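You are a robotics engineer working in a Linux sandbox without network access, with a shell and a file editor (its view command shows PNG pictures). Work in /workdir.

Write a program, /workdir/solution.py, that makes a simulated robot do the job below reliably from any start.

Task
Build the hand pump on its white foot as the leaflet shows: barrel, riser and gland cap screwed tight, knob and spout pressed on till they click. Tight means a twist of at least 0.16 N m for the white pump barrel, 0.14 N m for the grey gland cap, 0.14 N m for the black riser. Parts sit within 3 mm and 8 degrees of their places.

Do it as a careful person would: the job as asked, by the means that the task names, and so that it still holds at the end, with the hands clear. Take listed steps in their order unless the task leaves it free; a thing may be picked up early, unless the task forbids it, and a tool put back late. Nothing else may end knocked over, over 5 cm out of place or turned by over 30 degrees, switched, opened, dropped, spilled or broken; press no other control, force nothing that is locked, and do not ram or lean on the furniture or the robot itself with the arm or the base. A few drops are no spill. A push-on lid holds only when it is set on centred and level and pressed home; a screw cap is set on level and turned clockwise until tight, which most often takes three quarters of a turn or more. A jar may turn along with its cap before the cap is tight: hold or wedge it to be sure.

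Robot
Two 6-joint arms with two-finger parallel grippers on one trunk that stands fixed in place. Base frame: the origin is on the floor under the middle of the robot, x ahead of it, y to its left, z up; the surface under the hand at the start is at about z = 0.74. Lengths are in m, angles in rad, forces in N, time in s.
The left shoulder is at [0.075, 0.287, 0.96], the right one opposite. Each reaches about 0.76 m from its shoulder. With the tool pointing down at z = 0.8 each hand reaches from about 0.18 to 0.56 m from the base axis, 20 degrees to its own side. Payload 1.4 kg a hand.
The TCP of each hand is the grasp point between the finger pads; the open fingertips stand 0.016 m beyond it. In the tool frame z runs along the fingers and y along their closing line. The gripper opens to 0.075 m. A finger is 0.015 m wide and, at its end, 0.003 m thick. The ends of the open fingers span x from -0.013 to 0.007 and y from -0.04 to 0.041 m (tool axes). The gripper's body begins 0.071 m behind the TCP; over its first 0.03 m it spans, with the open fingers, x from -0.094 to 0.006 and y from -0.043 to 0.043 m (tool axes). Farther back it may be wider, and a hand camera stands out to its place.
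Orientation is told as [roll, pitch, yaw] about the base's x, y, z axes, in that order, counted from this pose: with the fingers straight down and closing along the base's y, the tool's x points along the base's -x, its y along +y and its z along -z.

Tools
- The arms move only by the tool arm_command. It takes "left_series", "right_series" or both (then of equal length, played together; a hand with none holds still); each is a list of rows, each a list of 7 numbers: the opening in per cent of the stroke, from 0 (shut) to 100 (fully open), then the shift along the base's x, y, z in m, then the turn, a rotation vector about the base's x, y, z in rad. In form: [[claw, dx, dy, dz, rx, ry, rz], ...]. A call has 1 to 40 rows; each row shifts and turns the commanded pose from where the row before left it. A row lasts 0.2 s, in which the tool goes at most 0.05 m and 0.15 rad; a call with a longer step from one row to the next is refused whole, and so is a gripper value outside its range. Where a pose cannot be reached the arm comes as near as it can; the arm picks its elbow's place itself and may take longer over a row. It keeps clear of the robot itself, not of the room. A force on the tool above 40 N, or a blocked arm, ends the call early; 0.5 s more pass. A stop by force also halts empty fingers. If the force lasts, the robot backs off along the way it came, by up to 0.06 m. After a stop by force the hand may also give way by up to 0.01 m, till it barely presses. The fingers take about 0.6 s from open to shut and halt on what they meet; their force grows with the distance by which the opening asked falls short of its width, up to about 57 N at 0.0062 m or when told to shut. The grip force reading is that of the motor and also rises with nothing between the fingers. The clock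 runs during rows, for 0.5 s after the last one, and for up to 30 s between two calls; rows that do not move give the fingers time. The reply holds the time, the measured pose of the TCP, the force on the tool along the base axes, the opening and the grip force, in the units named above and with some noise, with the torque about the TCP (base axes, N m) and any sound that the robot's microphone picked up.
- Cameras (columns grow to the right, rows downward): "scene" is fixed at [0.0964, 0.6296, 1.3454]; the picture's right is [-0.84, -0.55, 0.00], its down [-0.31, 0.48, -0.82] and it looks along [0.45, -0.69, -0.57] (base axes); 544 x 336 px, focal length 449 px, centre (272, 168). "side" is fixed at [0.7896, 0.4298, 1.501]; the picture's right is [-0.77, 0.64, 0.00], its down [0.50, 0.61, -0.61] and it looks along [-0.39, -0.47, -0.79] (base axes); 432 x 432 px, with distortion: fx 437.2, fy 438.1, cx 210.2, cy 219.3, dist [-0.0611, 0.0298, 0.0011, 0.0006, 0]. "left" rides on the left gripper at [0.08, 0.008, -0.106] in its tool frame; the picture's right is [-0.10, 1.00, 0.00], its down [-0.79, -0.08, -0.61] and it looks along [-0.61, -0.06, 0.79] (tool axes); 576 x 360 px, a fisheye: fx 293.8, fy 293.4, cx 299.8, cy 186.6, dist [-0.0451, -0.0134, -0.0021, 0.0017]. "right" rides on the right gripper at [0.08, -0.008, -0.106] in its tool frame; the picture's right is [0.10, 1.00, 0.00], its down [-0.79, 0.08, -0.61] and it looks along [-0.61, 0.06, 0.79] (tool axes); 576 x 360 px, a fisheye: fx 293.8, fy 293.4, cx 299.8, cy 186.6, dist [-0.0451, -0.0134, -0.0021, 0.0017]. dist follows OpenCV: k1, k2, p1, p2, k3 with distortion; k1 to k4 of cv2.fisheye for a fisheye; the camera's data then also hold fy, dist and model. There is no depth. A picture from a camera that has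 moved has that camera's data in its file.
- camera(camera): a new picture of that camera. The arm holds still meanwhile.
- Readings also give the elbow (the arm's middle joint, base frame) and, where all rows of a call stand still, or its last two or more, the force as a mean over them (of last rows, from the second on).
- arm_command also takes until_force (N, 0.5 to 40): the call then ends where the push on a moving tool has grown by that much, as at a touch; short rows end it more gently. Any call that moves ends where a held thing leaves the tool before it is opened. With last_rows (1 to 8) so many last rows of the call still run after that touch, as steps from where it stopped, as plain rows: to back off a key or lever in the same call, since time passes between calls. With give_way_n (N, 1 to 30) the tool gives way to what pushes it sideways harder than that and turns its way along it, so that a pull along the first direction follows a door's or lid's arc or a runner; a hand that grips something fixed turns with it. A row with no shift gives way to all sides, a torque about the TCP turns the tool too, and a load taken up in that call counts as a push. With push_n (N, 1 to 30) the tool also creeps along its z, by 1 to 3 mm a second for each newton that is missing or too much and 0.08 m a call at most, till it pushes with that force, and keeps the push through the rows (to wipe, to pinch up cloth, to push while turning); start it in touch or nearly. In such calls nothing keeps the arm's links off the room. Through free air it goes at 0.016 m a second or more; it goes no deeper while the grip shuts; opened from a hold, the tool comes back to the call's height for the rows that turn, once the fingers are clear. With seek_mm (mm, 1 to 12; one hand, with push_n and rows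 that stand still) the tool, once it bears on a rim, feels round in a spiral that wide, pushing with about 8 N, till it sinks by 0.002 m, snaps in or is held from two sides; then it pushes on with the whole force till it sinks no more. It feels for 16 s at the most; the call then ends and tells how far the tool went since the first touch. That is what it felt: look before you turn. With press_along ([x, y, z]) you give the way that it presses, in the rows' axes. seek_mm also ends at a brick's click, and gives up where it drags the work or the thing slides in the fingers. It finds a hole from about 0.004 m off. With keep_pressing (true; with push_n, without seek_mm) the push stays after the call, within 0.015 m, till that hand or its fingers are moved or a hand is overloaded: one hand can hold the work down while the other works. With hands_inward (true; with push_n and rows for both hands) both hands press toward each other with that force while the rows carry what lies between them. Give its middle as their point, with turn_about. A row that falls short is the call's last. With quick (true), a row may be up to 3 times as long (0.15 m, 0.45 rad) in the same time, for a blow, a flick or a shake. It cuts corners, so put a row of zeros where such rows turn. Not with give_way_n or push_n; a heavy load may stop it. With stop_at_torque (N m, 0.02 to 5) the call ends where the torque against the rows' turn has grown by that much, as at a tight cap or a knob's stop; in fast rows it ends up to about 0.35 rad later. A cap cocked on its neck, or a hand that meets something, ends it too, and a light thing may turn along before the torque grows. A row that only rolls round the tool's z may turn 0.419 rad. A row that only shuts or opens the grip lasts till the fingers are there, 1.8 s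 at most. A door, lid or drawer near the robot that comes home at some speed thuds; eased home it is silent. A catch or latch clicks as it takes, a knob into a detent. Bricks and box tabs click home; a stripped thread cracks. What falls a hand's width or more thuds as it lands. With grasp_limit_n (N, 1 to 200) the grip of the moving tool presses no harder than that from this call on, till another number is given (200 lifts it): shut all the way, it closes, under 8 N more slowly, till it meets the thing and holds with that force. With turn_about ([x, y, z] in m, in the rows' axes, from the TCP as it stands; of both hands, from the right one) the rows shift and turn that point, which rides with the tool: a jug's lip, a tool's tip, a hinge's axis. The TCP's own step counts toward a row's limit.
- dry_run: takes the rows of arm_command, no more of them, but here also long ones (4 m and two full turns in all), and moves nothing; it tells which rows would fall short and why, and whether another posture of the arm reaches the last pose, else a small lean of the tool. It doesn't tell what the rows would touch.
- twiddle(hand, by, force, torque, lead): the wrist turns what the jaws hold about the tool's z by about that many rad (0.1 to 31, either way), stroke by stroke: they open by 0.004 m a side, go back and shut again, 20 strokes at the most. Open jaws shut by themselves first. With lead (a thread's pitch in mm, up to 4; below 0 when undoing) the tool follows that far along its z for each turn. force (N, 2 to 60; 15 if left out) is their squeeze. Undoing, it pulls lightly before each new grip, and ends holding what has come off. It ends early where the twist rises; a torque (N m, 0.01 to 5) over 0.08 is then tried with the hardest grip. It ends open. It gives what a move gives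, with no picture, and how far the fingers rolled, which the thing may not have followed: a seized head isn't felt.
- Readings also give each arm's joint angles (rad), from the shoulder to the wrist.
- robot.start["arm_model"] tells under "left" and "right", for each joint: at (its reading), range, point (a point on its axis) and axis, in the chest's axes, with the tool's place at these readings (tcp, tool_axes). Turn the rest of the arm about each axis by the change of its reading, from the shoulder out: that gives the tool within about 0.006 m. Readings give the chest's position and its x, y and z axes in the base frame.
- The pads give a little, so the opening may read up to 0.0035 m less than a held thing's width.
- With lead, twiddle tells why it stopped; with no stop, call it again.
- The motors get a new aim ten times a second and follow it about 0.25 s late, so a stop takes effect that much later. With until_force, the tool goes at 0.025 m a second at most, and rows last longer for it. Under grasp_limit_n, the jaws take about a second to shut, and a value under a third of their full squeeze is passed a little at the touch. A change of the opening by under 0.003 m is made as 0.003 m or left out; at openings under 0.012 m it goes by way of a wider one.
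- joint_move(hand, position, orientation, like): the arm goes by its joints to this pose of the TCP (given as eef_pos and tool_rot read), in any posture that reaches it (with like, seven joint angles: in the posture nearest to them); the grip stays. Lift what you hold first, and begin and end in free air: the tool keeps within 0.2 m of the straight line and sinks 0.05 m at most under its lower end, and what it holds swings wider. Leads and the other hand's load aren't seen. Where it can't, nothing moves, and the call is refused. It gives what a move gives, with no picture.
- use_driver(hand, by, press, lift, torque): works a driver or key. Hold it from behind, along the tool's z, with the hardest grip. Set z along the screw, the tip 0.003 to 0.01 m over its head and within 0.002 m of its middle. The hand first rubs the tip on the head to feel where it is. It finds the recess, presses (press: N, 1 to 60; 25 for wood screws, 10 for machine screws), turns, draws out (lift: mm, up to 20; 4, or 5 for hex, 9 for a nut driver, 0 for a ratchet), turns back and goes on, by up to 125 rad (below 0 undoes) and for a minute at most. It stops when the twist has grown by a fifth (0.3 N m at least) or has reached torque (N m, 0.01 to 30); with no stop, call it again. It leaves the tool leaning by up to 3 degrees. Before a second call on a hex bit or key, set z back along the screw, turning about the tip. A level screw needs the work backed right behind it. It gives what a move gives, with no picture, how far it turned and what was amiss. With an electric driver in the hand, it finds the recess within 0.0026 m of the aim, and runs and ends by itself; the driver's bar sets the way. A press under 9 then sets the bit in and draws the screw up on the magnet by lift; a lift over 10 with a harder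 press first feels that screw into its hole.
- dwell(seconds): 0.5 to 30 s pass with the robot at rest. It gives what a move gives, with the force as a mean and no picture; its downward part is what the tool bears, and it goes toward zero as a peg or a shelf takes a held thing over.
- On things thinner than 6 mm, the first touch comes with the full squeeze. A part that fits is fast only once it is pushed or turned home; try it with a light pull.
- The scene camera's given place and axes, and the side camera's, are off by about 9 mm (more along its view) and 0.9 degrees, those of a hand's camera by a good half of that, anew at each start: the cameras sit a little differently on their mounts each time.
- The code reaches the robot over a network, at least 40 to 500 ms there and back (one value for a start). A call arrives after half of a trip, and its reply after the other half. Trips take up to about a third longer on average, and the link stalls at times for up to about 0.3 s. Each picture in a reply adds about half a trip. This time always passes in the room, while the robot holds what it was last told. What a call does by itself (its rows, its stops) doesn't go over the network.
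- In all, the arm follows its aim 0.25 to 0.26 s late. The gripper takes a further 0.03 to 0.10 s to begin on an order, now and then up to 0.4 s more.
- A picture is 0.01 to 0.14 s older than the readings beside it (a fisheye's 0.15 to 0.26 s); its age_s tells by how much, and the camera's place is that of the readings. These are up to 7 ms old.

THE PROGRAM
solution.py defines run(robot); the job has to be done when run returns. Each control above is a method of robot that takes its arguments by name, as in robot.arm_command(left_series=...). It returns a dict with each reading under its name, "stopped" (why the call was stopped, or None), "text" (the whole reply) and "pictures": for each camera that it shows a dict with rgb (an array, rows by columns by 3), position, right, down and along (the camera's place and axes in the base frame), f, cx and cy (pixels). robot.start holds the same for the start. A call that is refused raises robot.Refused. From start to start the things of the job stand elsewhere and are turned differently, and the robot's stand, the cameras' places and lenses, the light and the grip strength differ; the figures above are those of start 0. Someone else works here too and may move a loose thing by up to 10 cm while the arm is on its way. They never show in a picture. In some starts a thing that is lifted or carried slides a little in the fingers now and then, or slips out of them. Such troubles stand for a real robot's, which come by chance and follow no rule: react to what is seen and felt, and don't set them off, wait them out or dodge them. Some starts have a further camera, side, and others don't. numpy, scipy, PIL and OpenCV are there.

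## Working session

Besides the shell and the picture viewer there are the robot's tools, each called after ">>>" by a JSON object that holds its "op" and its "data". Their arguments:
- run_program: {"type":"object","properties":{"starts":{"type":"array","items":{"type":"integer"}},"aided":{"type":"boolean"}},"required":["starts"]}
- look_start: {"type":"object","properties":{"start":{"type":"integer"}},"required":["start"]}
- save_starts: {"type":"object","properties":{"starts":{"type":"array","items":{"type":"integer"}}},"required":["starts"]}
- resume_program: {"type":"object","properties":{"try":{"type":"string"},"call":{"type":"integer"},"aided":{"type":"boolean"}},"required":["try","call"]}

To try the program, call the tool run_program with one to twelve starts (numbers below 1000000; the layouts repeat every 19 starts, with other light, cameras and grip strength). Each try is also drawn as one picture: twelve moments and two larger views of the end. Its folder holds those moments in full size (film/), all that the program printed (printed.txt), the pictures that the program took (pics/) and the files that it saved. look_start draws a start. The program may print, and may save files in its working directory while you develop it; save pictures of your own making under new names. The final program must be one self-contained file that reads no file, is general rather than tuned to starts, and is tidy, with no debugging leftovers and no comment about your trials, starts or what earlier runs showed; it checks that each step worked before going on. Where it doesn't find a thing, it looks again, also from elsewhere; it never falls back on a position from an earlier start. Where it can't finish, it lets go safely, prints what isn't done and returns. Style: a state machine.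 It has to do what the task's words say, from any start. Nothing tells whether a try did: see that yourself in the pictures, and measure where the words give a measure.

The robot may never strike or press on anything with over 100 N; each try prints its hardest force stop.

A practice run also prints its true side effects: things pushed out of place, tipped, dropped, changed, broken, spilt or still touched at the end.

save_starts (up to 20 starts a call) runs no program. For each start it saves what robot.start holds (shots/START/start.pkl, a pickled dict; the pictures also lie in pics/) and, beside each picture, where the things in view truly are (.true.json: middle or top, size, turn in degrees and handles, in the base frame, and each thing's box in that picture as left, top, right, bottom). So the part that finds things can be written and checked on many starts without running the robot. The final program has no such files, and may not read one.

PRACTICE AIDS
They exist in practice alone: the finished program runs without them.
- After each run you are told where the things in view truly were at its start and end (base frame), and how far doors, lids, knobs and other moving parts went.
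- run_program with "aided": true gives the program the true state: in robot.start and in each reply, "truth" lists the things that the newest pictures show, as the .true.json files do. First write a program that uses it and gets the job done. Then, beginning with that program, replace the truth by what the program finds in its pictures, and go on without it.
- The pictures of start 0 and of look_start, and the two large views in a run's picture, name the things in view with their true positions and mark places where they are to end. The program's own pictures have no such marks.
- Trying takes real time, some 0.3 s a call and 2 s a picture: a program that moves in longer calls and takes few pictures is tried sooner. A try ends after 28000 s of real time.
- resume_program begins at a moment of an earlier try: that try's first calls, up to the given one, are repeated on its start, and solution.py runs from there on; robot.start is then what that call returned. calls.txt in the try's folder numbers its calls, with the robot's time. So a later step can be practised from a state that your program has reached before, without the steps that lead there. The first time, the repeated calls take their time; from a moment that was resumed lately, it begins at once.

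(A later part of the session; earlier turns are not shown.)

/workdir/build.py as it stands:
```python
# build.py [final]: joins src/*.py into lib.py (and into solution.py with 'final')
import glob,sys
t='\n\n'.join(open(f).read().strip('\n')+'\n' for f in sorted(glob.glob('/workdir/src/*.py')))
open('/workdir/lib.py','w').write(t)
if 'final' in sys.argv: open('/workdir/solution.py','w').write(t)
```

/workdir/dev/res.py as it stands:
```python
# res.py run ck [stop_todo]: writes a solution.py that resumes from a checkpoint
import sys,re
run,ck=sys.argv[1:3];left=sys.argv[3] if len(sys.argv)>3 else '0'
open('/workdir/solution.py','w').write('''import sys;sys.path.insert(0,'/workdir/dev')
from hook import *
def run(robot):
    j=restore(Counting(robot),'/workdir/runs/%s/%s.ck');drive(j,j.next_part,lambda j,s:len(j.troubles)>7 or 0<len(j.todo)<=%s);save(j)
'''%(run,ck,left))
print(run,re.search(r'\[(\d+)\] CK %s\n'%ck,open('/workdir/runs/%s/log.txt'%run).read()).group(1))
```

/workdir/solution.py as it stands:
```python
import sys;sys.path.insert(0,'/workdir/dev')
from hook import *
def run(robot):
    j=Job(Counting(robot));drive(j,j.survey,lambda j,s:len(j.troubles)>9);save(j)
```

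```bash
cd /workdir && cat src/75_planning.py
```

```text
# ---------------------------------------------------------------------------- planning grasps

SPINS = np.arange(24) * 15 * DEG
FINGER_GAP = 5.5 * MM
STANDOFF = 60 * MM


def strain(value, bad, good, slack=0.0):
    """A cost that grows from 0 to 1 as a value sinks from good to bad, grows on through the slack,
    and is endless beyond."""
    return np.where(value > bad - slack, (np.maximum(good - value, 0) / (good - bad)) ** 2, np.inf)


def ways_out(tools):
    """The two directions in which a hand may leave a grasp: backward, or mainly upward."""
    return np.stack([-tools[..., :3, 2], unit(UP - 0.3 * tools[..., :3, 2])])


class Grasps:
    """The ways to hold a part across its centre line, as poses of the tool in the part's frame.

    A row holds one kind of grasp at each spin about the axis, if the part is round; spins of
    one kind are the same to the part, so it may be taken at one and left at another. The first
    row is kept for the grasp that a hand has at present."""
    PAD_POINTS = np.array([(0, 0), (0, 6), (0, 10), (0, 12.5), (3, 12), (-3, 12)]) * MM

    def __init__(self, part):
        self.part = part
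        kinds = [*self.by_bands(), *(() if part.round else self.by_bend())]
        tools, widths, costs = (np.array(x) for x in zip(*kinds))
        openings = np.minimum(widths + 2 * FINGER_GAP, Arm.STROKE)
        fits = np.concatenate([self.gap(tools[i:i + 1000], widths[i:i + 1000], slack=2.5 * MM) > -1.2 * MM
                               for i in range(0, len(tools), 1000)])
        rows = np.append(0, np.flatnonzero(fits))
        self.spins = frame(rot_z(SPINS if part.round else SPINS[:1]))
        self.tools, self.widths, self.openings = self.spins @ tools[rows, None], widths[rows], openings[rows]
        self.costs = np.append(np.inf, costs[fits])
        self.above = {}
        self.daring = 0.0  # by how much the gripper may cut into its safety margin

    def by_bands(self):
        """Tool poses, widths and costs; the more of a band lies well within the pads, the better."""
        part = self.part
        for low, high, radius in part.bands:
            band = line(UP * low, UP * high, 40)
            heights = np.linspace(low + 3 * MM, high - 2 * MM, int((high - low) / (13 * MM)) + 2)
            bulky = radius > 16 * MM and high - low > 20 * MM
            for height, tilt, (x, z) in product(heights, np.arange(-180, 180, 10) * DEG, self.PAD_POINTS):
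                tool = tilted_tool(UP * height, 0, tilt) @ frame(place=(-x, 0, -z))
                across, _, along = apply(inverse(tool), band).T
                contact = (high - low) * np.mean((abs(across) < 6 * MM) & (abs(along - 2 * MM) < 13 * MM))
                if contact > 4.5 * MM and not (bulky and z > 11 * MM):
                    cost = (1.5 * ramp(contact, 13 * MM, 4.5 * MM) ** 2 + (0.6 + 4 * bulky) * ramp(z, 6 * MM, 13 * MM)
                            + 5 * abs(height - part.shape.middle[2]))
                    for spin in SPINS[:1] if part.round else SPINS:
                        yield frame(rot_z(spin)) @ tool, 2 * radius, cost

    def by_bend(self):
        """The spout may be held flat by its bend, which leaves no doubt about where it points; or
        with one finger inside its hook, to get it out of a tight spot."""
        spout, headings = self.part.shape, (0, np.pi)
        for (index, cost), heading, tilt in product(((5, -0.7), (9, -1.1)), headings, np.arange(-50, 71, 10) * DEG):
            yield tilted_tool(spout.path[index], heading, tilt), 2 * spout.tube, cost
        for index, heading, tilt, side in product(range(6, 26, 3), headings, np.arange(50, 131, 20) * DEG, (1, -1)):
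            tube = frame(rot_between(UP, spout.tangents[index]) @ rot_z(np.pi / 2), spout.path[index])
            tool = tube @ tilted_tool(np.zeros(3), heading, side * tilt) @ frame(place=(0, 0, -12 * MM))
            yield tool, 2 * spout.tube + 1.5 * MM, 1.5 + 0.05 * index

    def square(self):
        """Which kinds have the part's axis between the fingers, as it has to be for putting it in."""
        sideways = inverse(self.tools[:, 0])[:, 1]
        return (abs(sideways[:, 2]) < 0.45) & (abs(sideways[:, 3]) < 25 * MM)

    def adopt(self, hold):
        self.tools[0], self.widths[0] = self.spins @ inverse(hold.pose), hold.width + MM
        self.openings[0] = min(self.widths[0] + 2 * FINGER_GAP, Arm.STROKE)
        self.above = {}

    def shun(self, kind):
        """Makes a kind of grasp that went wrong dearer, and those like it."""
        steps = difference(self.tools[:, 0], self.tools[kind, 0])
        self.costs += 0.6 * ((norm(steps[:, :3]) < 8 * MM) & (norm(steps[:, 3:]) < 12 * DEG))

    def gap(self, tools, widths, slack=0.0):
        """How far the gripper stays from the part itself."""
        girth = np.where(SKIN_OPENS.any(axis=1), SKIN_GIRTH / 2 - slack * (SKIN_GIRTH > 0), SKIN_GIRTH)
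        return (self.part.shape.distance(gripper_points(tools, widths)) - girth).min(axis=-1)

    def above_table(self, pose):
        """Which grasps stay above the table with the part at this pose."""
        key = tuple(np.round(pose[2], 4))
        if key not in self.above:
            ups = np.einsum("i,ksij->ksj", pose[2], self.tools)
            heights = (ups[..., :3] @ (SKIN + SKIN_OPENS * self.openings[:, None, None]).transpose(0, 2, 1)
                       - SKIN_GIRTH / 2).min(axis=-1)
            lowest = TABLE_Z - np.where(np.isinf(self.costs), 4 * MM, 1.5 * MM)
            self.above[key] = heights + ups[..., 3] > lowest[:, None]
        return self.above[key]


@dataclass
class Reach:
    """How a hand gets round a part: the tool's pose, the way out, the opening, the part's width."""
    arm: Arm
    tool: np.ndarray
    way: np.ndarray
    opening: float
    width: float

    def outside(self, share=1.0):
        return shifted(self.tool, share * STANDOFF * self.way)

    def turned(self, centre, turns):
        """The tool's poses when it is turned about the vertical through the centre."""
        return [turned_about(self.tool, centre, rot_z(turn)) for turn in turns]


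class Stand:
    """A pose at which a part is taken or left, with the cost of each kind of grasp there.
    The costs go by the arms' reach alone until the stand is checked for room. A part that is
    left at a lean settles into another stand, its rest."""

    def __init__(self, bench, grasps, pose, cost=0.0, seat=False, rest=None):
        self.bench, self.grasps, self.pose, self.cost, self.seat = bench, grasps, pose, cost, seat
        self.rest, self.checked = rest or self, False
        self.costs = np.array([self.spin_costs(hand)[0].min(axis=1) for hand in HANDS])

    def check(self):
        self.checked = True
        self.costs = np.array([self.spin_costs(hand)[0].min(axis=1) for hand in HANDS])

    def spin_costs(self, hand, kinds=None):
        """The cost of each grasp, and the better way out of it."""
        grasps, part, arm = self.grasps, self.grasps.part, self.bench.arms[hand]
        costs, ways = np.full(grasps.tools.shape[:2], np.inf), np.zeros(grasps.tools.shape[:2], int)
        allowed = grasps.above_table(self.pose).copy()
        if self.seat:
            allowed[~grasps.square()] = False
        if kinds is not None:
            allowed[~np.isin(np.arange(len(allowed)), kinds)] = False
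        if not allowed.any():
            return costs, ways
        tools = self.pose @ grasps.tools[allowed]
        q, margin = arm.model.joints(tools)
        if self.seat:
            margin = np.minimum(margin, arm.model.joints(shifted(tools, UP * (part.entry + 20 * MM)))[1])
        aside = abs(q[:, 4] - np.pi / 2)
        wrist_bend = 0.12 * (aside ** 2 + q[:, 5] ** 2) + ramp(aside, 0.9, 1.4) ** 2
        costs[allowed] = 5 * strain(margin, 0.06, 0.28) + wrist_bend
        if self.checked and np.isfinite(costs).any():
            kept = np.isfinite(costs)
            extra, ways[kept] = self.room_costs(arm, np.nonzero(kept)[0], self.pose @ grasps.tools[kept])
            costs[kept] += extra
        return costs, ways

    def room_costs(self, arm, kinds, tools):
        bench, grasps, part = self.bench, self.grasps, self.grasps.part
        bodies, openings = bench.bodies(without=part), grasps.openings[kinds]
        q = arm.model.joints(tools)[0]
        room, above = bench.room(arm, tools, q, openings, bodies)
        if self.seat:
            room = np.minimum(room, bench.room(arm, tools, q, grasps.widths[kinds], bodies)[0])
        lenient = np.where(kinds == 0, 2 * MM, 0)
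        costs = (3 * strain(room + lenient, 0.5 * MM, 7 * MM, grasps.daring)
                 + ramp(above, 5 * MM, 0.5 * MM) ** 2 + 4 * ramp(above, 0.8 * MM, -1.5 * MM))
        options = np.full((2, len(tools)), np.inf)
        for option, way in zip(options, ways_out(tools)):
            live = np.isfinite(costs)
            option[live] = 0
            for share, least in ((1, 9 * MM), (0.6, 3 * MM), (0.25, 0.5 * MM)):
                if live.any():
                    backed = shifted(tools[live], way[live] * share * STANDOFF)
                    q, margin = arm.model.joints(backed)
                    room = bench.room(arm, backed, q, openings[live], bodies)[0] + lenient[live]
                    gap = grasps.gap(inverse(self.pose) @ backed, openings[live]) + lenient[live]
                    cramp = np.maximum(strain(room, least, least + 5 * MM, grasps.daring), strain(gap, MM, 6 * MM))
                    option[live] = np.maximum(option[live], cramp + strain(margin, 0.05, 0.12))
                    live = np.isfinite(option)
        return costs + options.min(axis=0), (options + [[0], [0.05]]).argmin(axis=0)

    def grasp(self, hand, kind):
        """The reach for the best spin of this kind of grasp; None if there is none."""
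        self.checked = True
        costs, ways = self.spin_costs(hand, [kind])
        spin = costs[kind].argmin()
        return self.reach(hand, kind, spin, ways[kind, spin]) if np.isfinite(costs[kind, spin]) else None

    def reach(self, hand, kind, spin, way, turns=(0,)):
        """The fingers open as wide as is of use, and as the room allows through these turns."""
        bench, grasps, arm = self.bench, self.grasps, self.bench.arms[hand]
        tool = self.pose @ grasps.tools[kind, spin]
        way = ways_out(tool)[way]
        tools = np.array([shifted(tool, share * STANDOFF * way) for share in (0.25, 0.5, 1)]
                         + [turned_about(tool, self.pose[:3, 3], rot_z(turn)) for turn in turns])
        openings = np.minimum(grasps.openings[kind] + np.arange(0, 13, 3) * MM, Arm.STROKE)
        q, bodies = arm.model.joints(tools)[0], bench.bodies(without=grasps.part)
        rooms = np.array([np.min(bench.room(arm, tools, q, opening, bodies), axis=1) for opening in openings])
        roomy = (rooms >= np.minimum(rooms[0] - 0.3 * MM, (openings[:, None] - grasps.widths[kind]) / 2)).all(axis=1)
        return Reach(arm, tool, way, openings[roomy].max(), grasps.widths[kind])


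@dataclass
class Leg:
    """One carry: the hand, its kind of grasp, and where it leaves the part."""
    hand: str
    kind: int
    goal: Stand


def seat_stands(bench, grasps):
    """Loose parts may be let go a little above their seat; the spout may go in turned aside."""
    part = grasps.part
    raised = UP * {"loose": min(0.45 * part.entry, 7 * MM), "screw": part.perch - MM, "click": 0}[part.joint]
    stands = []
    for turn in (0,) if part.round else np.arange(-120, 121, 15) * DEG:
        pose = shifted(bench.seat(part, turn), raised)
        if part.round or bench.distance(apply(pose, part.shape.path), bench.bodies(without=part)).min() > 14 * MM:
            stands.append(Stand(bench, grasps, pose, 0.5 * abs(turn) + 0.5 * (turn != 0), seat=True))
    return stands


def relay_stands(bench, grasps):
    """Poses on free patches of the table where a part may wait for a new grasp."""
    part, ground, bodies = grasps.part, bench.ground, bench.bodies(without=grasps.part)
    inside = ndimage.distance_transform_edt(ground.inside)[::4, ::4] * ground.CELL
    cells = ground.cells[::4, ::4]
    room = np.minimum(inside + 10 * MM, 0.075)
    for body in bodies:
        outline = apply(body.pose, np.vstack(body.shape.lumps))[:, :2]
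        room = np.minimum(room, norm(cells[..., None, :2] - outline).min(axis=-1))
    room[bodies[0].distance(cells) < 0] = 0
    near, far = np.sort([norm(cells - arm_base(hand) * [1, 1, 0] - UP * TABLE_Z) for hand in HANDS], axis=0)
    worth = np.where((room > part.shape.radius + 12 * MM) & (near < 0.6), room - 0.15 * near - 0.05 * far, -1)
    brink = ramp(np.minimum(*ground.margins())[::4, ::4] * ground.CELL, 0.11, 0.03)
    stands = []
    for _ in range(12):
        spot = np.unravel_index(worth.argmax(), worth.shape)
        if worth[spot] == -1:
            break
        worth[norm(cells - cells[spot]) < 65 * MM] = -1
        for rest in part.rests:
            skin = apply(rest, part.skin)
            footing = np.ptp(skin[skin[:, 2] < skin[:, 2].min() + 0.8 * MM, :2], axis=0).max()
            on_end = part.round and abs(rest[2, 2]) > 0.99
            for yaw in (0,) if on_end else SPINS[::2]:
                pose = frame(rot_z(yaw), cells[spot] * [1, 1, 0]) @ rest
                points = apply(pose, part.skin[::5])
                room_left = bench.distance(points, bodies).min()
                if room_left > 10 * MM and ground.inside[ground.index(points)].all():
                    cost = (3 * ramp(footing, 12 * MM, 4 * MM) + 0.5 * (not on_end)
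                            + ramp(room_left, 30 * MM, 10 * MM) + brink[spot])
                    stands.append(Stand(bench, grasps, pose, cost))
    return stands


def leaning_stands(relays):
    """Leaving a round part on its side at a slight lean spares the hand some of its turn."""
    stands = []
    for relay in relays:
        part, pose = relay.grasps.part, relay.pose
        if part.round and abs(pose[2, 2]) < 0.3:
            pose = turned_about(pose, apply(pose, part.shape.middle), pose[:3, :3] @ rot_y(10 * DEG) @ pose[:3, :3].T)
            pose = shifted(pose, (TABLE_Z - apply(pose, part.skin)[:, 2].min()) * UP)
            stands.append(Stand(relay.bench, relay.grasps, pose, relay.cost + 2, rest=relay))
    return stands


def cheapest_route(taken, relays, seats, kind_costs, direct):
    """The legs by way of up to three relays to a seat, and their cost, given the cost for each hand
    to take the part by each kind of grasp, and whether it may go to the seat directly."""
    stands = relays + seats
    costs, extras = np.array([stand.costs for stand in stands]), np.array([stand.cost for stand in stands])
    origins, rounds, best = None, [], (np.inf, 0, 0)
    for count in range(4 if relays else 1):
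        totals = (costs + taken).reshape(len(stands), -1)
        values = totals.min(axis=1) + extras
        rounds.append((totals.argmin(axis=1), origins))
        last = len(relays) + values[len(relays):].argmin()
        if count or direct:
            best = min(best, (values[last], count, last))
        if relays:
            onward = np.array([relay.rest.costs for relay in relays]) + values[:len(relays), None, None]
            taken, origins = onward.min(axis=0) + kind_costs + 2.5, onward.argmin(axis=0).ravel()
    value, count, index = best
    legs = []
    for choices, origins in rounds[count::-1] if np.isfinite(value) else []:
        side, kind = divmod(choices[index], len(kind_costs))
        legs.insert(0, Leg(HANDS[side], kind, stands[index]))
        index = None if origins is None else origins[choices[index]]
    return legs, value


def plan_route(bench, grasps, taken):
    """The legs that take a part to its seat; it waits on the table only where that pays, or
    where other parts are to come first."""
    seats, relays = seat_stands(bench, grasps), []
    widenings = [(3.5, lambda: relay_stands(bench, grasps)), (20, lambda: leaning_stands(relays))]
    while seats:
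        legs, value = cheapest_route(taken, relays, seats, grasps.costs, not bench.coming)
        unchecked = {stand for leg in legs for stand in (leg.goal, leg.goal.rest) if not stand.checked}
        for stand in unchecked:
            stand.check()
        if not unchecked:
            if not widenings or value < widenings[0][0]:
                return legs, value
            relays += widenings.pop(0)[1]()
    return [], np.inf


def shut_in(stand, later):
    """Whether a part would later be much harder to take from its stand than it is now."""
    then = Stand(later, stand.grasps, stand.pose)
    then.check()
    return (then.costs + stand.grasps.costs).min() > (stand.costs + stand.grasps.costs).min() + 1.5


def plan_stroke(bench, grasps, pose, angle):
    """The best reach to turn a seated part through as much of an angle as may be, and the turns
    that it allows."""
    turns = np.linspace(0, angle, int(abs(angle) / SPINS[1] - 1e-6) + 2)
    stands = [Stand(bench, grasps, pose @ frame(rot_z(turn))) for turn in (turns[:1] if grasps.part.round else turns)]
    leans, options = angle_between(grasps.tools[:, 0, :3, 2], -UP), []
    for stand in stands:
        stand.checked = True
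    for hand in HANDS:
        worst, ways = first, _ = stands[0].spin_costs(hand)
        for count in range(1, len(turns)):
            worst = np.maximum(worst, np.roll(first, count, axis=1) if grasps.part.round
                               else stands[count].spin_costs(hand, np.flatnonzero(np.isfinite(worst)))[0])
            totals = worst + (grasps.costs + 0.5 * leans)[:, None] + 8 / count
            kind, spin = np.unravel_index(totals.argmin(), totals.shape)
            options.append((totals[kind, spin], count, hand, kind, spin, ways[kind, spin]))
    cost, count, *choice = min(options)
    if np.isinf(cost):
        raise Trouble("no hand can turn it")
    return stands[0].reach(*choice, turns[:count + 1]), turns[:count + 1]
```

```bash
cd /workdir && python build.py && python dev/res.py 043_start162 8 && cat solution.py && cat dev/mc.py
```

```text
043_start162 746
import sys;sys.path.insert(0,'/workdir/dev')
from hook import *
def run(robot):
    j=restore(Counting(robot),'/workdir/runs/043_start162/8.ck');drive(j,j.next_part,lambda j,s:len(j.troubles)>7 or 0<len(j.todo)<=0);save(j)
# mc.py run/ck PART n seed: how often a part lying close to the board has no route
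from hook import *
import sys
class R: start=None
j=restore(R,'/workdir/runs/%s.ck'%sys.argv[1]);part=globals()[sys.argv[2]];b=j.bench;rg=np.random.default_rng(int(sys.argv[4]))
for a in b.arms.values(): a.q=a.aim=a.parking()
b.loose={};b.built={p:b.seat(p) for p in PARTS[:PARTS.index(part)]};G=Grasps(part);out=[];t=time.time()
while len(out)<int(sys.argv[3]):
    k=rg.integers(len(part.rests)) if len(sys.argv)<6 else int(sys.argv[5])
    pose=frame(rot_z(rg.uniform(0,7)),apply(b.foot,np.r_[rg.uniform([-.13,-.18],[.13,.18]),0])*[1,1,0])@part.rests[k]
    pts=apply(pose,part.skin);gap=b.bodies()[0].distance(pts).min()
    if not .003<gap<.02 or b.ground.distance(pts).min()<.01: continue
    s=Stand(b,G,pose);s.check();legs,v=plan_route(b,G,s.costs+G.costs)
    out.append((gap*1e3,k,len(legs),v))
    if not legs: print('  none: gap %.0f rest %d at'%(gap*1e3,k),(apply(inverse(b.foot),apply(pose,part.shape.middle))[:2]*1e3).round(),'axis',(inverse(b.foot)@pose)[:3,2].round(1),'pick' if np.isinf((s.costs+G.costs).min()) else 'route')
o=np.array(out);print(part.name,'none',(o[:,2]==0).sum(),'of',len(o),'legs',np.bincount(o[:,2].astype(int)),'%.0fs'%(time.time()-t))
```

```bash
cd /workdir && cat src/80_job.py
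```

```text
# ---------------------------------------------------------------------------- the job

# Offsets at which to try a hole, along and across the camera's line of sight.
PECKS = MM * np.array([(0, 0), (0, 0), (2, 0), (-2, 0), (4, 0), (-4, 0), (1, 1.5), (-1, -1.5), (1, -1.5), (-1, 1.5),
                       (3, 1.3), (-3, -1.3), (3, -1.3), (-3, 1.3), (6, 0), (-6, 0)])


class Job:
    """The state machine. Each state is a method that returns the next one; a step that fails
    raises Trouble, which leads to the state recover."""
    PATIENCE = 12  # troubles with one part
    CARRY_GRIP, FULL_GRIP = 38, 200  # limits of the grip's force
    HOME_FORCE = 33  # a push that takes any click joint home
    PART_WEIGHT = 0.25
    TIGHT = 0.26  # the twist to tighten to, in N m, with a margin for the joints' friction
    SLIP_TWIST = 0.55  # the twist at which the fingers are to slip, which spares the thread
    PITCH = 2.5 * MM

    def __init__(self, robot):
        self.robot, self.bench = robot, Bench(robot)
        self.todo, self.after_barrel = list(PARTS), list(PARTS[PARTS.index(BARREL) + 1:])
        self.part = self.outlook = self.grasps = self.start = self.legs = self.arm = None
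        self.taken = self.reach = None  # the reach that took the part; the one that the fingers are in
        self.progress = None  # on its seat the part is "set on", "turned", "fast" or "spinning"
        self.troubles, self.plans = [], 0

    def run(self):
        state = self.survey
        while state:
            try:
                state = state()
            except (Trouble, self.robot.Refused, np.linalg.LinAlgError) as trouble:
                self.troubles.append(str(trouble))
                state = self.recover if len(self.troubles) < self.PATIENCE + 5 else None
        if self.todo:
            print(f"Not done: {', '.join(part.name for part in self.todo)}. Last trouble: {self.troubles[-1]}.")

    # ---- finding and taking a part

    def survey(self):
        self.bench.survey()
        return self.next_part

    def next_part(self):
        """Turns to the next part. Before the barrel stands, all later ones have a turn, for those
        that it would shut in have to be moved."""
        if not self.todo:
            return self.finish
        self.part = self.after_barrel.pop() if self.todo[0] is BARREL and self.after_barrel else self.todo[0]
        self.outlook = self.bench.foresee(PARTS[:PARTS.index(self.part)])
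        self.grasps, self.progress, self.troubles, self.plans, self.legs = Grasps(self.part), None, [], 0, []
        return self.locate

    def locate(self):
        """Finds the part where it isn't known. The more went wrong, the more a sighting has to show."""
        if self.part not in self.bench.loose:
            self.progress = None
            if not self.bench.hunt(self.part, Bench.SURE + 0.025 * max(len(self.troubles) - 1, 0)):
                raise Trouble("it wasn't found")
        return self.plan

    def plan(self):
        bench = self.bench
        self.start = Stand(bench, self.grasps, bench.loose[self.part].pose)
        self.start.check()
        if self.outlook.coming and not shut_in(self.start, self.outlook):
            return self.next_part
        if not self.route(self.start.costs + self.grasps.costs):
            bench.lose(self.part)
            self.grasps.daring = min(self.grasps.daring + 2 * MM, 6 * MM)
            raise Trouble("no grasp takes it to its place")
        return self.approach

    def approach(self):
        """Goes near the part and makes sure of how it lies, before the fingers go round it."""
        bench, part, leg = self.bench, self.part, self.legs[0]
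        view = self.draw_near(self.start.grasp(leg.hand, leg.kind))
        bench.review(view, without=part)
        old, bodies = bench.loose[part].pose, bench.bodies(without=part)
        same = measure(part, [view], old, resting(2 * MM, 2 * DEG), bodies, (7, 5, 3, 2, 2))
        moved = align(part, [view], old, bodies)
        new = moved if moved.merit > same.merit + 0.1 else same
        if new.merit < (0.2 if self.troubles else 0.33):
            bench.lose(part)
            raise Trouble("it is no longer there")
        bench.loose[part], self.start.pose = new, new.pose
        return self.pick if self.start.grasp(leg.hand, leg.kind) else self.plan

    def pick(self):
        bench, part, leg = self.bench, self.part, self.legs[0]
        reach = self.reach = self.start.grasp(leg.hand, leg.kind)
        arm, grasp = reach.arm, inverse(self.start.pose) @ reach.tool
        self.go_in(reach, 0.5)
        view = bench.look(arm)
        prior = spread([2 * MM, 2 * MM, MM], [0.7 * DEG, 0.7 * DEG, 2 * DEG])
        fit = fit_pose(part.shape, [view], self.start.pose, prior, (7, 5, 3, 2, 2), bench.bodies(without=part))
        if fit.support * min(1, 0.3 + colour_share(part, view, fit.pose, [])) < 0.25:
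            raise Trouble("it moved away")
        pose = arm.correction(view) @ fit.pose
        if arm.straight(pose @ grasp) > 2.5 * MM and arm.straight(pose @ grasp) > 5 * MM:
            raise Trouble("the fingers didn't get round it")
        self.close_on(reach, self.FULL_GRIP if self.progress else self.CARRY_GRIP)
        hold = Hold(part, arm, inverse(arm.tool) @ pose, arm.width)
        hold.centre()
        del bench.loose[part]
        bench.handled.add(part)
        arm.lag.load(self.PART_WEIGHT)
        if self.progress:
            self.draw_off(arm, pose)
        bench.hold, self.taken, self.reach, self.progress = hold, reach, None, None
        arm.straight(shifted(arm.tool, 45 * MM * unit(UP + 0.3 * reach.way)), step=7 * MM)
        self.check_hold()
        return self.carry

    def carry(self):
        """Plans anew for the grasp that the hand has in fact."""
        hold = self.bench.hold
        self.grasps.adopt(hold)
        taken = np.full((2, len(self.grasps.costs)), np.inf)
        taken[HANDS.index(hold.arm.hand), 0] = 0
        if not self.route(taken):
            self.note("it can't be put anywhere as it is held")
            return self.put_back
        return self.set_in if self.legs[0].goal.seat else self.set_down

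    # ---- putting it in

    def set_down(self):
        """Leaves the part on the table, to be taken anew."""
        bench, hold, stand = self.bench, self.bench.hold, self.legs[0].goal
        arm, reach = hold.arm, stand.grasp(hold.arm.hand, 0)
        pose = reach.tool @ hold.pose
        view = self.hover(shifted(pose, 30 * MM * UP))
        if view is None:
            return self.carry
        tool = arm.correction(view) @ pose @ inverse(hold.pose)
        if arm.straight(shifted(tool, 6 * MM * UP), step=3 * MM) > 7 * MM:
            bench.ground.inside[norm(bench.ground.cells - pose[:3, 3]) < hold.part.shape.height] = False
            raise Trouble("something is in the way on the table")
        arm.straight(shifted(tool, -3 * MM * UP), step=2 * MM, free=False)
        arm.straight(arm.tool, free=False)
        bench.loose[hold.part] = Sighting(stand.rest.pose @ inverse(stand.pose) @ pose, resting(2 * MM, 3 * DEG))
        self.let_go(reach)
        return self.next_part if self.outlook.coming else self.plan

    def put_back(self):
        """Lowers the part where it was taken, however it sits in the fingers now."""
        bench, hold, reach = self.bench, self.bench.hold, self.taken
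        lowest = apply(reach.tool @ hold.pose, hold.part.skin)[:, 2].min()
        tool = shifted(reach.tool, max(0, TABLE_Z - lowest) * UP)
        bench.travel(hold.arm, hold.arm.model.joints(shifted(tool, 40 * MM * UP))[0])
        hold.arm.straight(tool, free=False)
        bench.traces[hold.part] = tool[:3, 3]
        self.let_go(reach)
        return self.recover

    def set_in(self):
        """Lines the part up over its seat and lowers it. Where it bears on a rim, it is lifted and
        tried again a little to the side."""
        bench, hold, part = self.bench, self.bench.hold, self.part
        arm, reach = hold.arm, self.legs[0].goal.grasp(hold.arm.hand, 0)
        seat = frame((reach.tool @ hold.pose)[:3, :3], apply(bench.foot, part.seat))
        wary = bool(self.troubles) or not part.round
        view = self.hover(shifted(seat, (part.entry + 18 * MM) * UP), from_aside=wary)
        if view is None:
            return self.carry
        lowest, correction, arm.clicked = bench.lowest_hold(seat, reach.opening), arm.correction(view), False
        tool = correction @ seat @ inverse(hold.pose)
        sight = unit((seat[:3, 3] - view.eye) * [1, 1, 0])

        def offset():
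            return (arm.tool @ hold.pose - tool @ hold.pose)[:3, 3]

        def passes(rim, aside):
            above = arm.settle(shifted(tool, aside + (rim + 5 * MM) * UP), -UP, hold.pose[:3, 3])
            arm.straight(shifted(above, -11 * MM * UP), start=above, free=False)
            if offset()[2] > rim - 3 * MM:
                arm.push([shifted(above, (offset()[2] - rim - 5 * MM) * UP)] * 3, seat[:3, 3], 4)
            self.feel_hold()
            return offset()[2] < rim - 3 * MM and (rim > part.rims[-1] or goes_home(rim))

        def goes_home(rim):
            arm.straight(shifted(tool, offset() * [1, 1, 0] + lowest * UP), free=False)
            if part.joint != "loose" or offset()[2] > lowest + 2.8 * MM:
                arm.push([arm.tool] * 3, seat[:3, 3], 4)
            if offset()[2] <= lowest + 2.8 * MM:
                return True
            if offset()[2] < rim - 5.5 * MM or part.joint == "loose":
                raise Trouble("it doesn't go all the way in")
            arm.straight(shifted(arm.tool, 7 * MM * UP), free=False)
            return False

        pecks = PECKS[:None if wary else 8] @ [sight, np.cross(UP, sight)]
        for rim, host in zip(part.rims, HOSTS[part]):
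            middle = bench.sight_opening(view, host)
            if not any(passes(rim, middle + peck) for peck in pecks):
                raise Trouble("it doesn't go in")
        bench.built[part], self.reach = shifted(seat, offset()[2] * UP), reach
        self.progress = "fast" if arm.clicked and part.joint == "click" else "set on"
        if part.joint == "click" and part.round:
            return self.press
        self.let_go(reach)
        return self.verify

    def press(self):
        """Presses the part on, harder and harder till it clicks."""
        seat = self.bench.seat(self.part)
        reach = self.reach or self.reach_seated(seat, -DEG, self.part.perch)[0]
        arm, reach.arm.clicked = reach.arm, False
        self.close_on(reach, self.FULL_GRIP)
        tool = arm.tool
        for force in range(10, 46, 5):
            arm.push([tool] * 2, seat[:3, 3], force)
            if arm.clicked or self.progress == "fast" or arm.reply[f"{arm.hand}_force"][2] > self.HOME_FORCE:
                self.progress = "fast"
                break
        self.bench.built[self.part] = seat
        self.let_go(reach)
        return self.verify

    def screw(self):
        """Turns the part in strokes till the twist has grown by enough over that of a free stroke."""
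        bench, part = self.bench, self.part
        seat = bench.seat(part)
        height = np.clip(bench.built[part][2, 3] - seat[2, 3], 0, part.perch)
        reach, turns = self.reach_seated(seat, -105 * DEG, height)
        arm, centre = reach.arm, seat[:3, 3]
        free = [list(self.stroke(reach, turns, centre, 0))]
        tight, self.progress = False, "turned"
        while not tight and len(free) * -turns[-1] < 2 * np.pi * (part.perch / self.PITCH + 2):
            arm.glide(reach.turned(centre, np.linspace(turns[-1], 0, 3 * len(turns))))
            self.close_on(reach, self.SLIP_TWIST / (0.62 * reach.width))
            twists = []
            for twist, usual in zip(self.stroke(reach, turns, centre, 4), np.median(free, axis=0)):
                twists.append(twist)
                tight = twist - usual > self.TIGHT
                if tight:
                    break
            free.append(twists)
            arm.straight(arm.tool, free=False)
            arm.open(reach.opening)
            sunk = min(height, self.PITCH * -turns[-1] / (2 * np.pi))
            height, reach.tool = height - sunk, shifted(reach.tool, -sunk * UP)
        arm.glide(reach.turned(centre, np.linspace(turns[len(twists)], 0, 3 * len(turns))))
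        bench.built[part], self.progress = seat, "fast" if tight else "spinning"
        self.let_go(reach)
        return self.verify

    def swivel(self):
        """Turns the spout toward its heading, which can only be done before it has clicked."""
        bench, pose = self.bench, self.bench.built[self.part]
        reach, turns = self.reach_seated(pose, difference(bench.seat(self.part), pose)[5])
        self.close_on(reach, self.CARRY_GRIP)
        self.progress = "turned"
        for _ in self.stroke(reach, turns, pose[:3, 3], 0):
            pass
        turn = difference(reach.arm.tool, reach.tool)[5]
        bench.built[self.part], reach.way = pose @ frame(rot_z(turn)), rot_z(turn) @ reach.way
        self.let_go(reach)
        return self.verify

    def verify(self):
        """Looks how the part sits, from more sides where in doubt, and goes on by what it lacks.
        One that leans, or has dropped past its thread, is taken off and set in anew."""
        bench, part, fast = self.bench, self.part, self.progress == "fast"
        seat, views = bench.seat(part), [bench.look(self.arm)]
        lowest = part.perch * (self.progress == "set on") - 4.5 * MM
        for steepness in (0.6, 0.8, 0.4, None):
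            sighting = bench.sight_built(part, views)
            height, turn = difference(sighting.pose, seat)[[2, 5]]
            seen, lean = sighting.merit > 0.33, angle_between(sighting.pose[:3, 2], UP)
            level = seen and lean < 5 * DEG and lowest < height < part.perch + 2.5 * MM
            home = level and height < 2.5 * MM
            if not steepness or (home if fast else level) and len(views) > 1:
                break
            views += bench.look_at(apply(seat, UP * part.shape.height), steepness=steepness, unlike=views)
        bench.built[part] = sighting.pose
        aside = not part.round and abs(turn) > (6.5 if fast else 4) * DEG
        if home and not aside and (fast or part.joint == "loose"):
            bench.built[part] = seat
            self.todo.pop(0)
            return self.next_part
        if not level or self.progress != "set on":
            self.note("it isn't home")
        if part.joint == "screw" and (fast or level and self.progress != "spinning"):
            return self.screw
        if part.joint == "click" and level and not (aside and fast):
            return self.swivel if aside else self.press
        bench.lose(part)
        if seen:
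            bench.loose[part] = sighting
        return self.locate

    # ---- trouble and the end

    def note(self, trouble):
        self.troubles.append(trouble)
        if len(self.troubles) > self.PATIENCE:
            raise Trouble(trouble)

    def recover(self):
        """Gets the hand clear, and goes back to the first step that is in doubt. When patience is
        at an end, the part is laid down and the work ends."""
        bench, arm, reach = self.bench, self.arm, self.reach
        patient = self.part and len(self.troubles) <= self.PATIENCE
        if self.legs:
            self.grasps.shun(self.legs[0].kind)
        if reach:
            self.let_go(reach)
        elif bench.hold:
            arm.follow([arm.q], free=False, hold=4)
            if arm.width > 0.5 * bench.hold.width:
                arm.straight(shifted(arm.tool, 25 * MM * UP), step=6 * MM)
                self.check_hold()
                return self.carry if patient and len(self.troubles) % 3 else self.put_back
            bench.traces[self.part], bench.hold = arm.tool[:3, 3], None
            arm.lag.load(0)
            arm.open(self.taken.opening)
            seat = bench.seat(self.part)
            if norm((arm.tool - seat)[:2, 3]) < 40 * MM and not self.outlook.coming:
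                bench.built[self.part], self.progress = seat, "set on"
        if self.part and self.outlook.coming and len(self.troubles) > 2:
            return self.next_part
        if not patient:
            return self.finish
        return self.verify if self.part in bench.built else self.locate

    def finish(self):
        for arm in self.bench.arms.values():
            self.bench.park(arm)

    # ---- moves that the states share

    def route(self, taken):
        """Plans the legs, given what each grasp costs to begin with. Returns whether there are any."""
        self.plans += 1
        if self.plans > 4 * self.PATIENCE:
            raise Trouble("it doesn't get any nearer to its place")
        self.legs = plan_route(self.outlook, self.grasps, taken)[0]
        return bool(self.legs)

    def draw_near(self, reach):
        """Takes the hand to the outer end of a reach. Returns the picture from there."""
        bench, outside = self.bench, reach.outside()
        arm = self.arm = bench.turn_to(reach.arm.hand)
        q = arm.model.joints(outside)[0]
        wide = bench.room(arm, outside[None], q[None], Arm.STROKE, bench.bodies())[0] > 8 * MM
        arm.opening = Arm.STROKE if wide else reach.opening
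        bench.travel(arm, q)
        return bench.look(arm)

    def go_in(self, reach, share):
        """Lines the open fingers up outside, and takes them in till this share of the way is left."""
        arm = reach.arm
        arm.open(reach.opening)
        if norm(np.cross(arm.tool[:3, 3] - reach.tool[:3, 3], reach.way)) > 2 * MM:
            arm.settle(reach.outside(), -reach.way, tolerance=2 * MM)
        if arm.straight(reach.outside(share), step=5 * MM) > 4.5 * MM and arm.straight(reach.outside(share)) > 7 * MM:
            raise Trouble("the fingers met something")

    def close_on(self, reach, force):
        reach.arm.grip(force)
        if not -5 * MM < reach.arm.width - reach.width < 8 * MM:
            raise Trouble("the fingers missed it")

    def draw_off(self, arm, pose):
        """Draws the part straight up off its seat. If it holds, it is still built in."""
        clear = shifted(arm.tool, self.part.entry * UP)
        for force in (0, 15, 30):
            arm.push([arm.tool] * 3, pose[:3, 3], -force)
            if arm.straight(clear, free=False) < 6 * MM:
                return
        self.bench.built[self.part], self.progress = pose, "turned"
        raise Trouble("it doesn't come off")

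    def let_go(self, reach):
        arm = reach.arm
        arm.straight(arm.tool, free=False)
        arm.open(reach.opening)
        arm.lag.load(0)
        self.bench.hold, self.reach = None, reach
        arm.straight(shifted(arm.tool, STANDOFF * reach.way), step=6 * MM)
        self.reach = None

    def feel_hold(self):
        hold = self.bench.hold
        if hold.arm.width < 0.5 * hold.width:
            raise Trouble("it slipped out")

    def check_hold(self, from_aside=False):
        """Looks whether the part is still in the fingers, and how it sits there. The hand's own
        camera tells little about depth; the other hand can make up for that."""
        bench, arm = self.bench, self.bench.hold.arm
        self.feel_hold()
        views = [bench.look(arm)]
        if from_aside:
            views += bench.look_at(bench.hold.body().pose[:3, 3], (0.17, 0.32), 0.45, views)
            bench.turn_to(arm.hand)
        bench.sight_hold(views)
        return views[0]

    def hover(self, pose, from_aside=False):
        """Carries the part to this pose. Returns the picture from there, or None if the part sits
        so differently in the fingers that the plan has to be made anew."""
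        hold = self.bench.hold
        before = hold.pose
        self.bench.travel(hold.arm, hold.arm.model.joints(pose @ inverse(before))[0])
        view = self.check_hold(from_aside)
        slide = difference(hold.pose, before)
        return view if norm(slide[:3]) < 3.5 * MM and norm(slide[3:]) < 4 * DEG else None

    def reach_seated(self, pose, angle, height=0.0):
        """Puts open fingers round the part on its seat, so that they can turn it through the angle
        or some of it. Returns that reach and the turns that it allows."""
        reach, turns = plan_stroke(self.bench, self.grasps, pose, angle)
        reach.tool = shifted(reach.tool, height * UP)
        view = self.draw_near(reach)
        self.reach = reach
        reach.tool = reach.arm.correction(view) @ reach.tool
        self.go_in(reach, 0)
        return reach, turns

    def stroke(self, reach, turns, centre, force):
        """Turns the hand about the vertical through the centre, and yields the twist after each step."""
        for start, end in zip(turns, turns[1:]):
            if not reach.arm.push(reach.turned(centre, np.linspace(start, end, 5)[1:]), centre, force):
                raise Trouble("the hand was stopped in a stroke")
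            yield reach.arm.twist_about(centre)


def run(robot):
    Job(robot).run()
```

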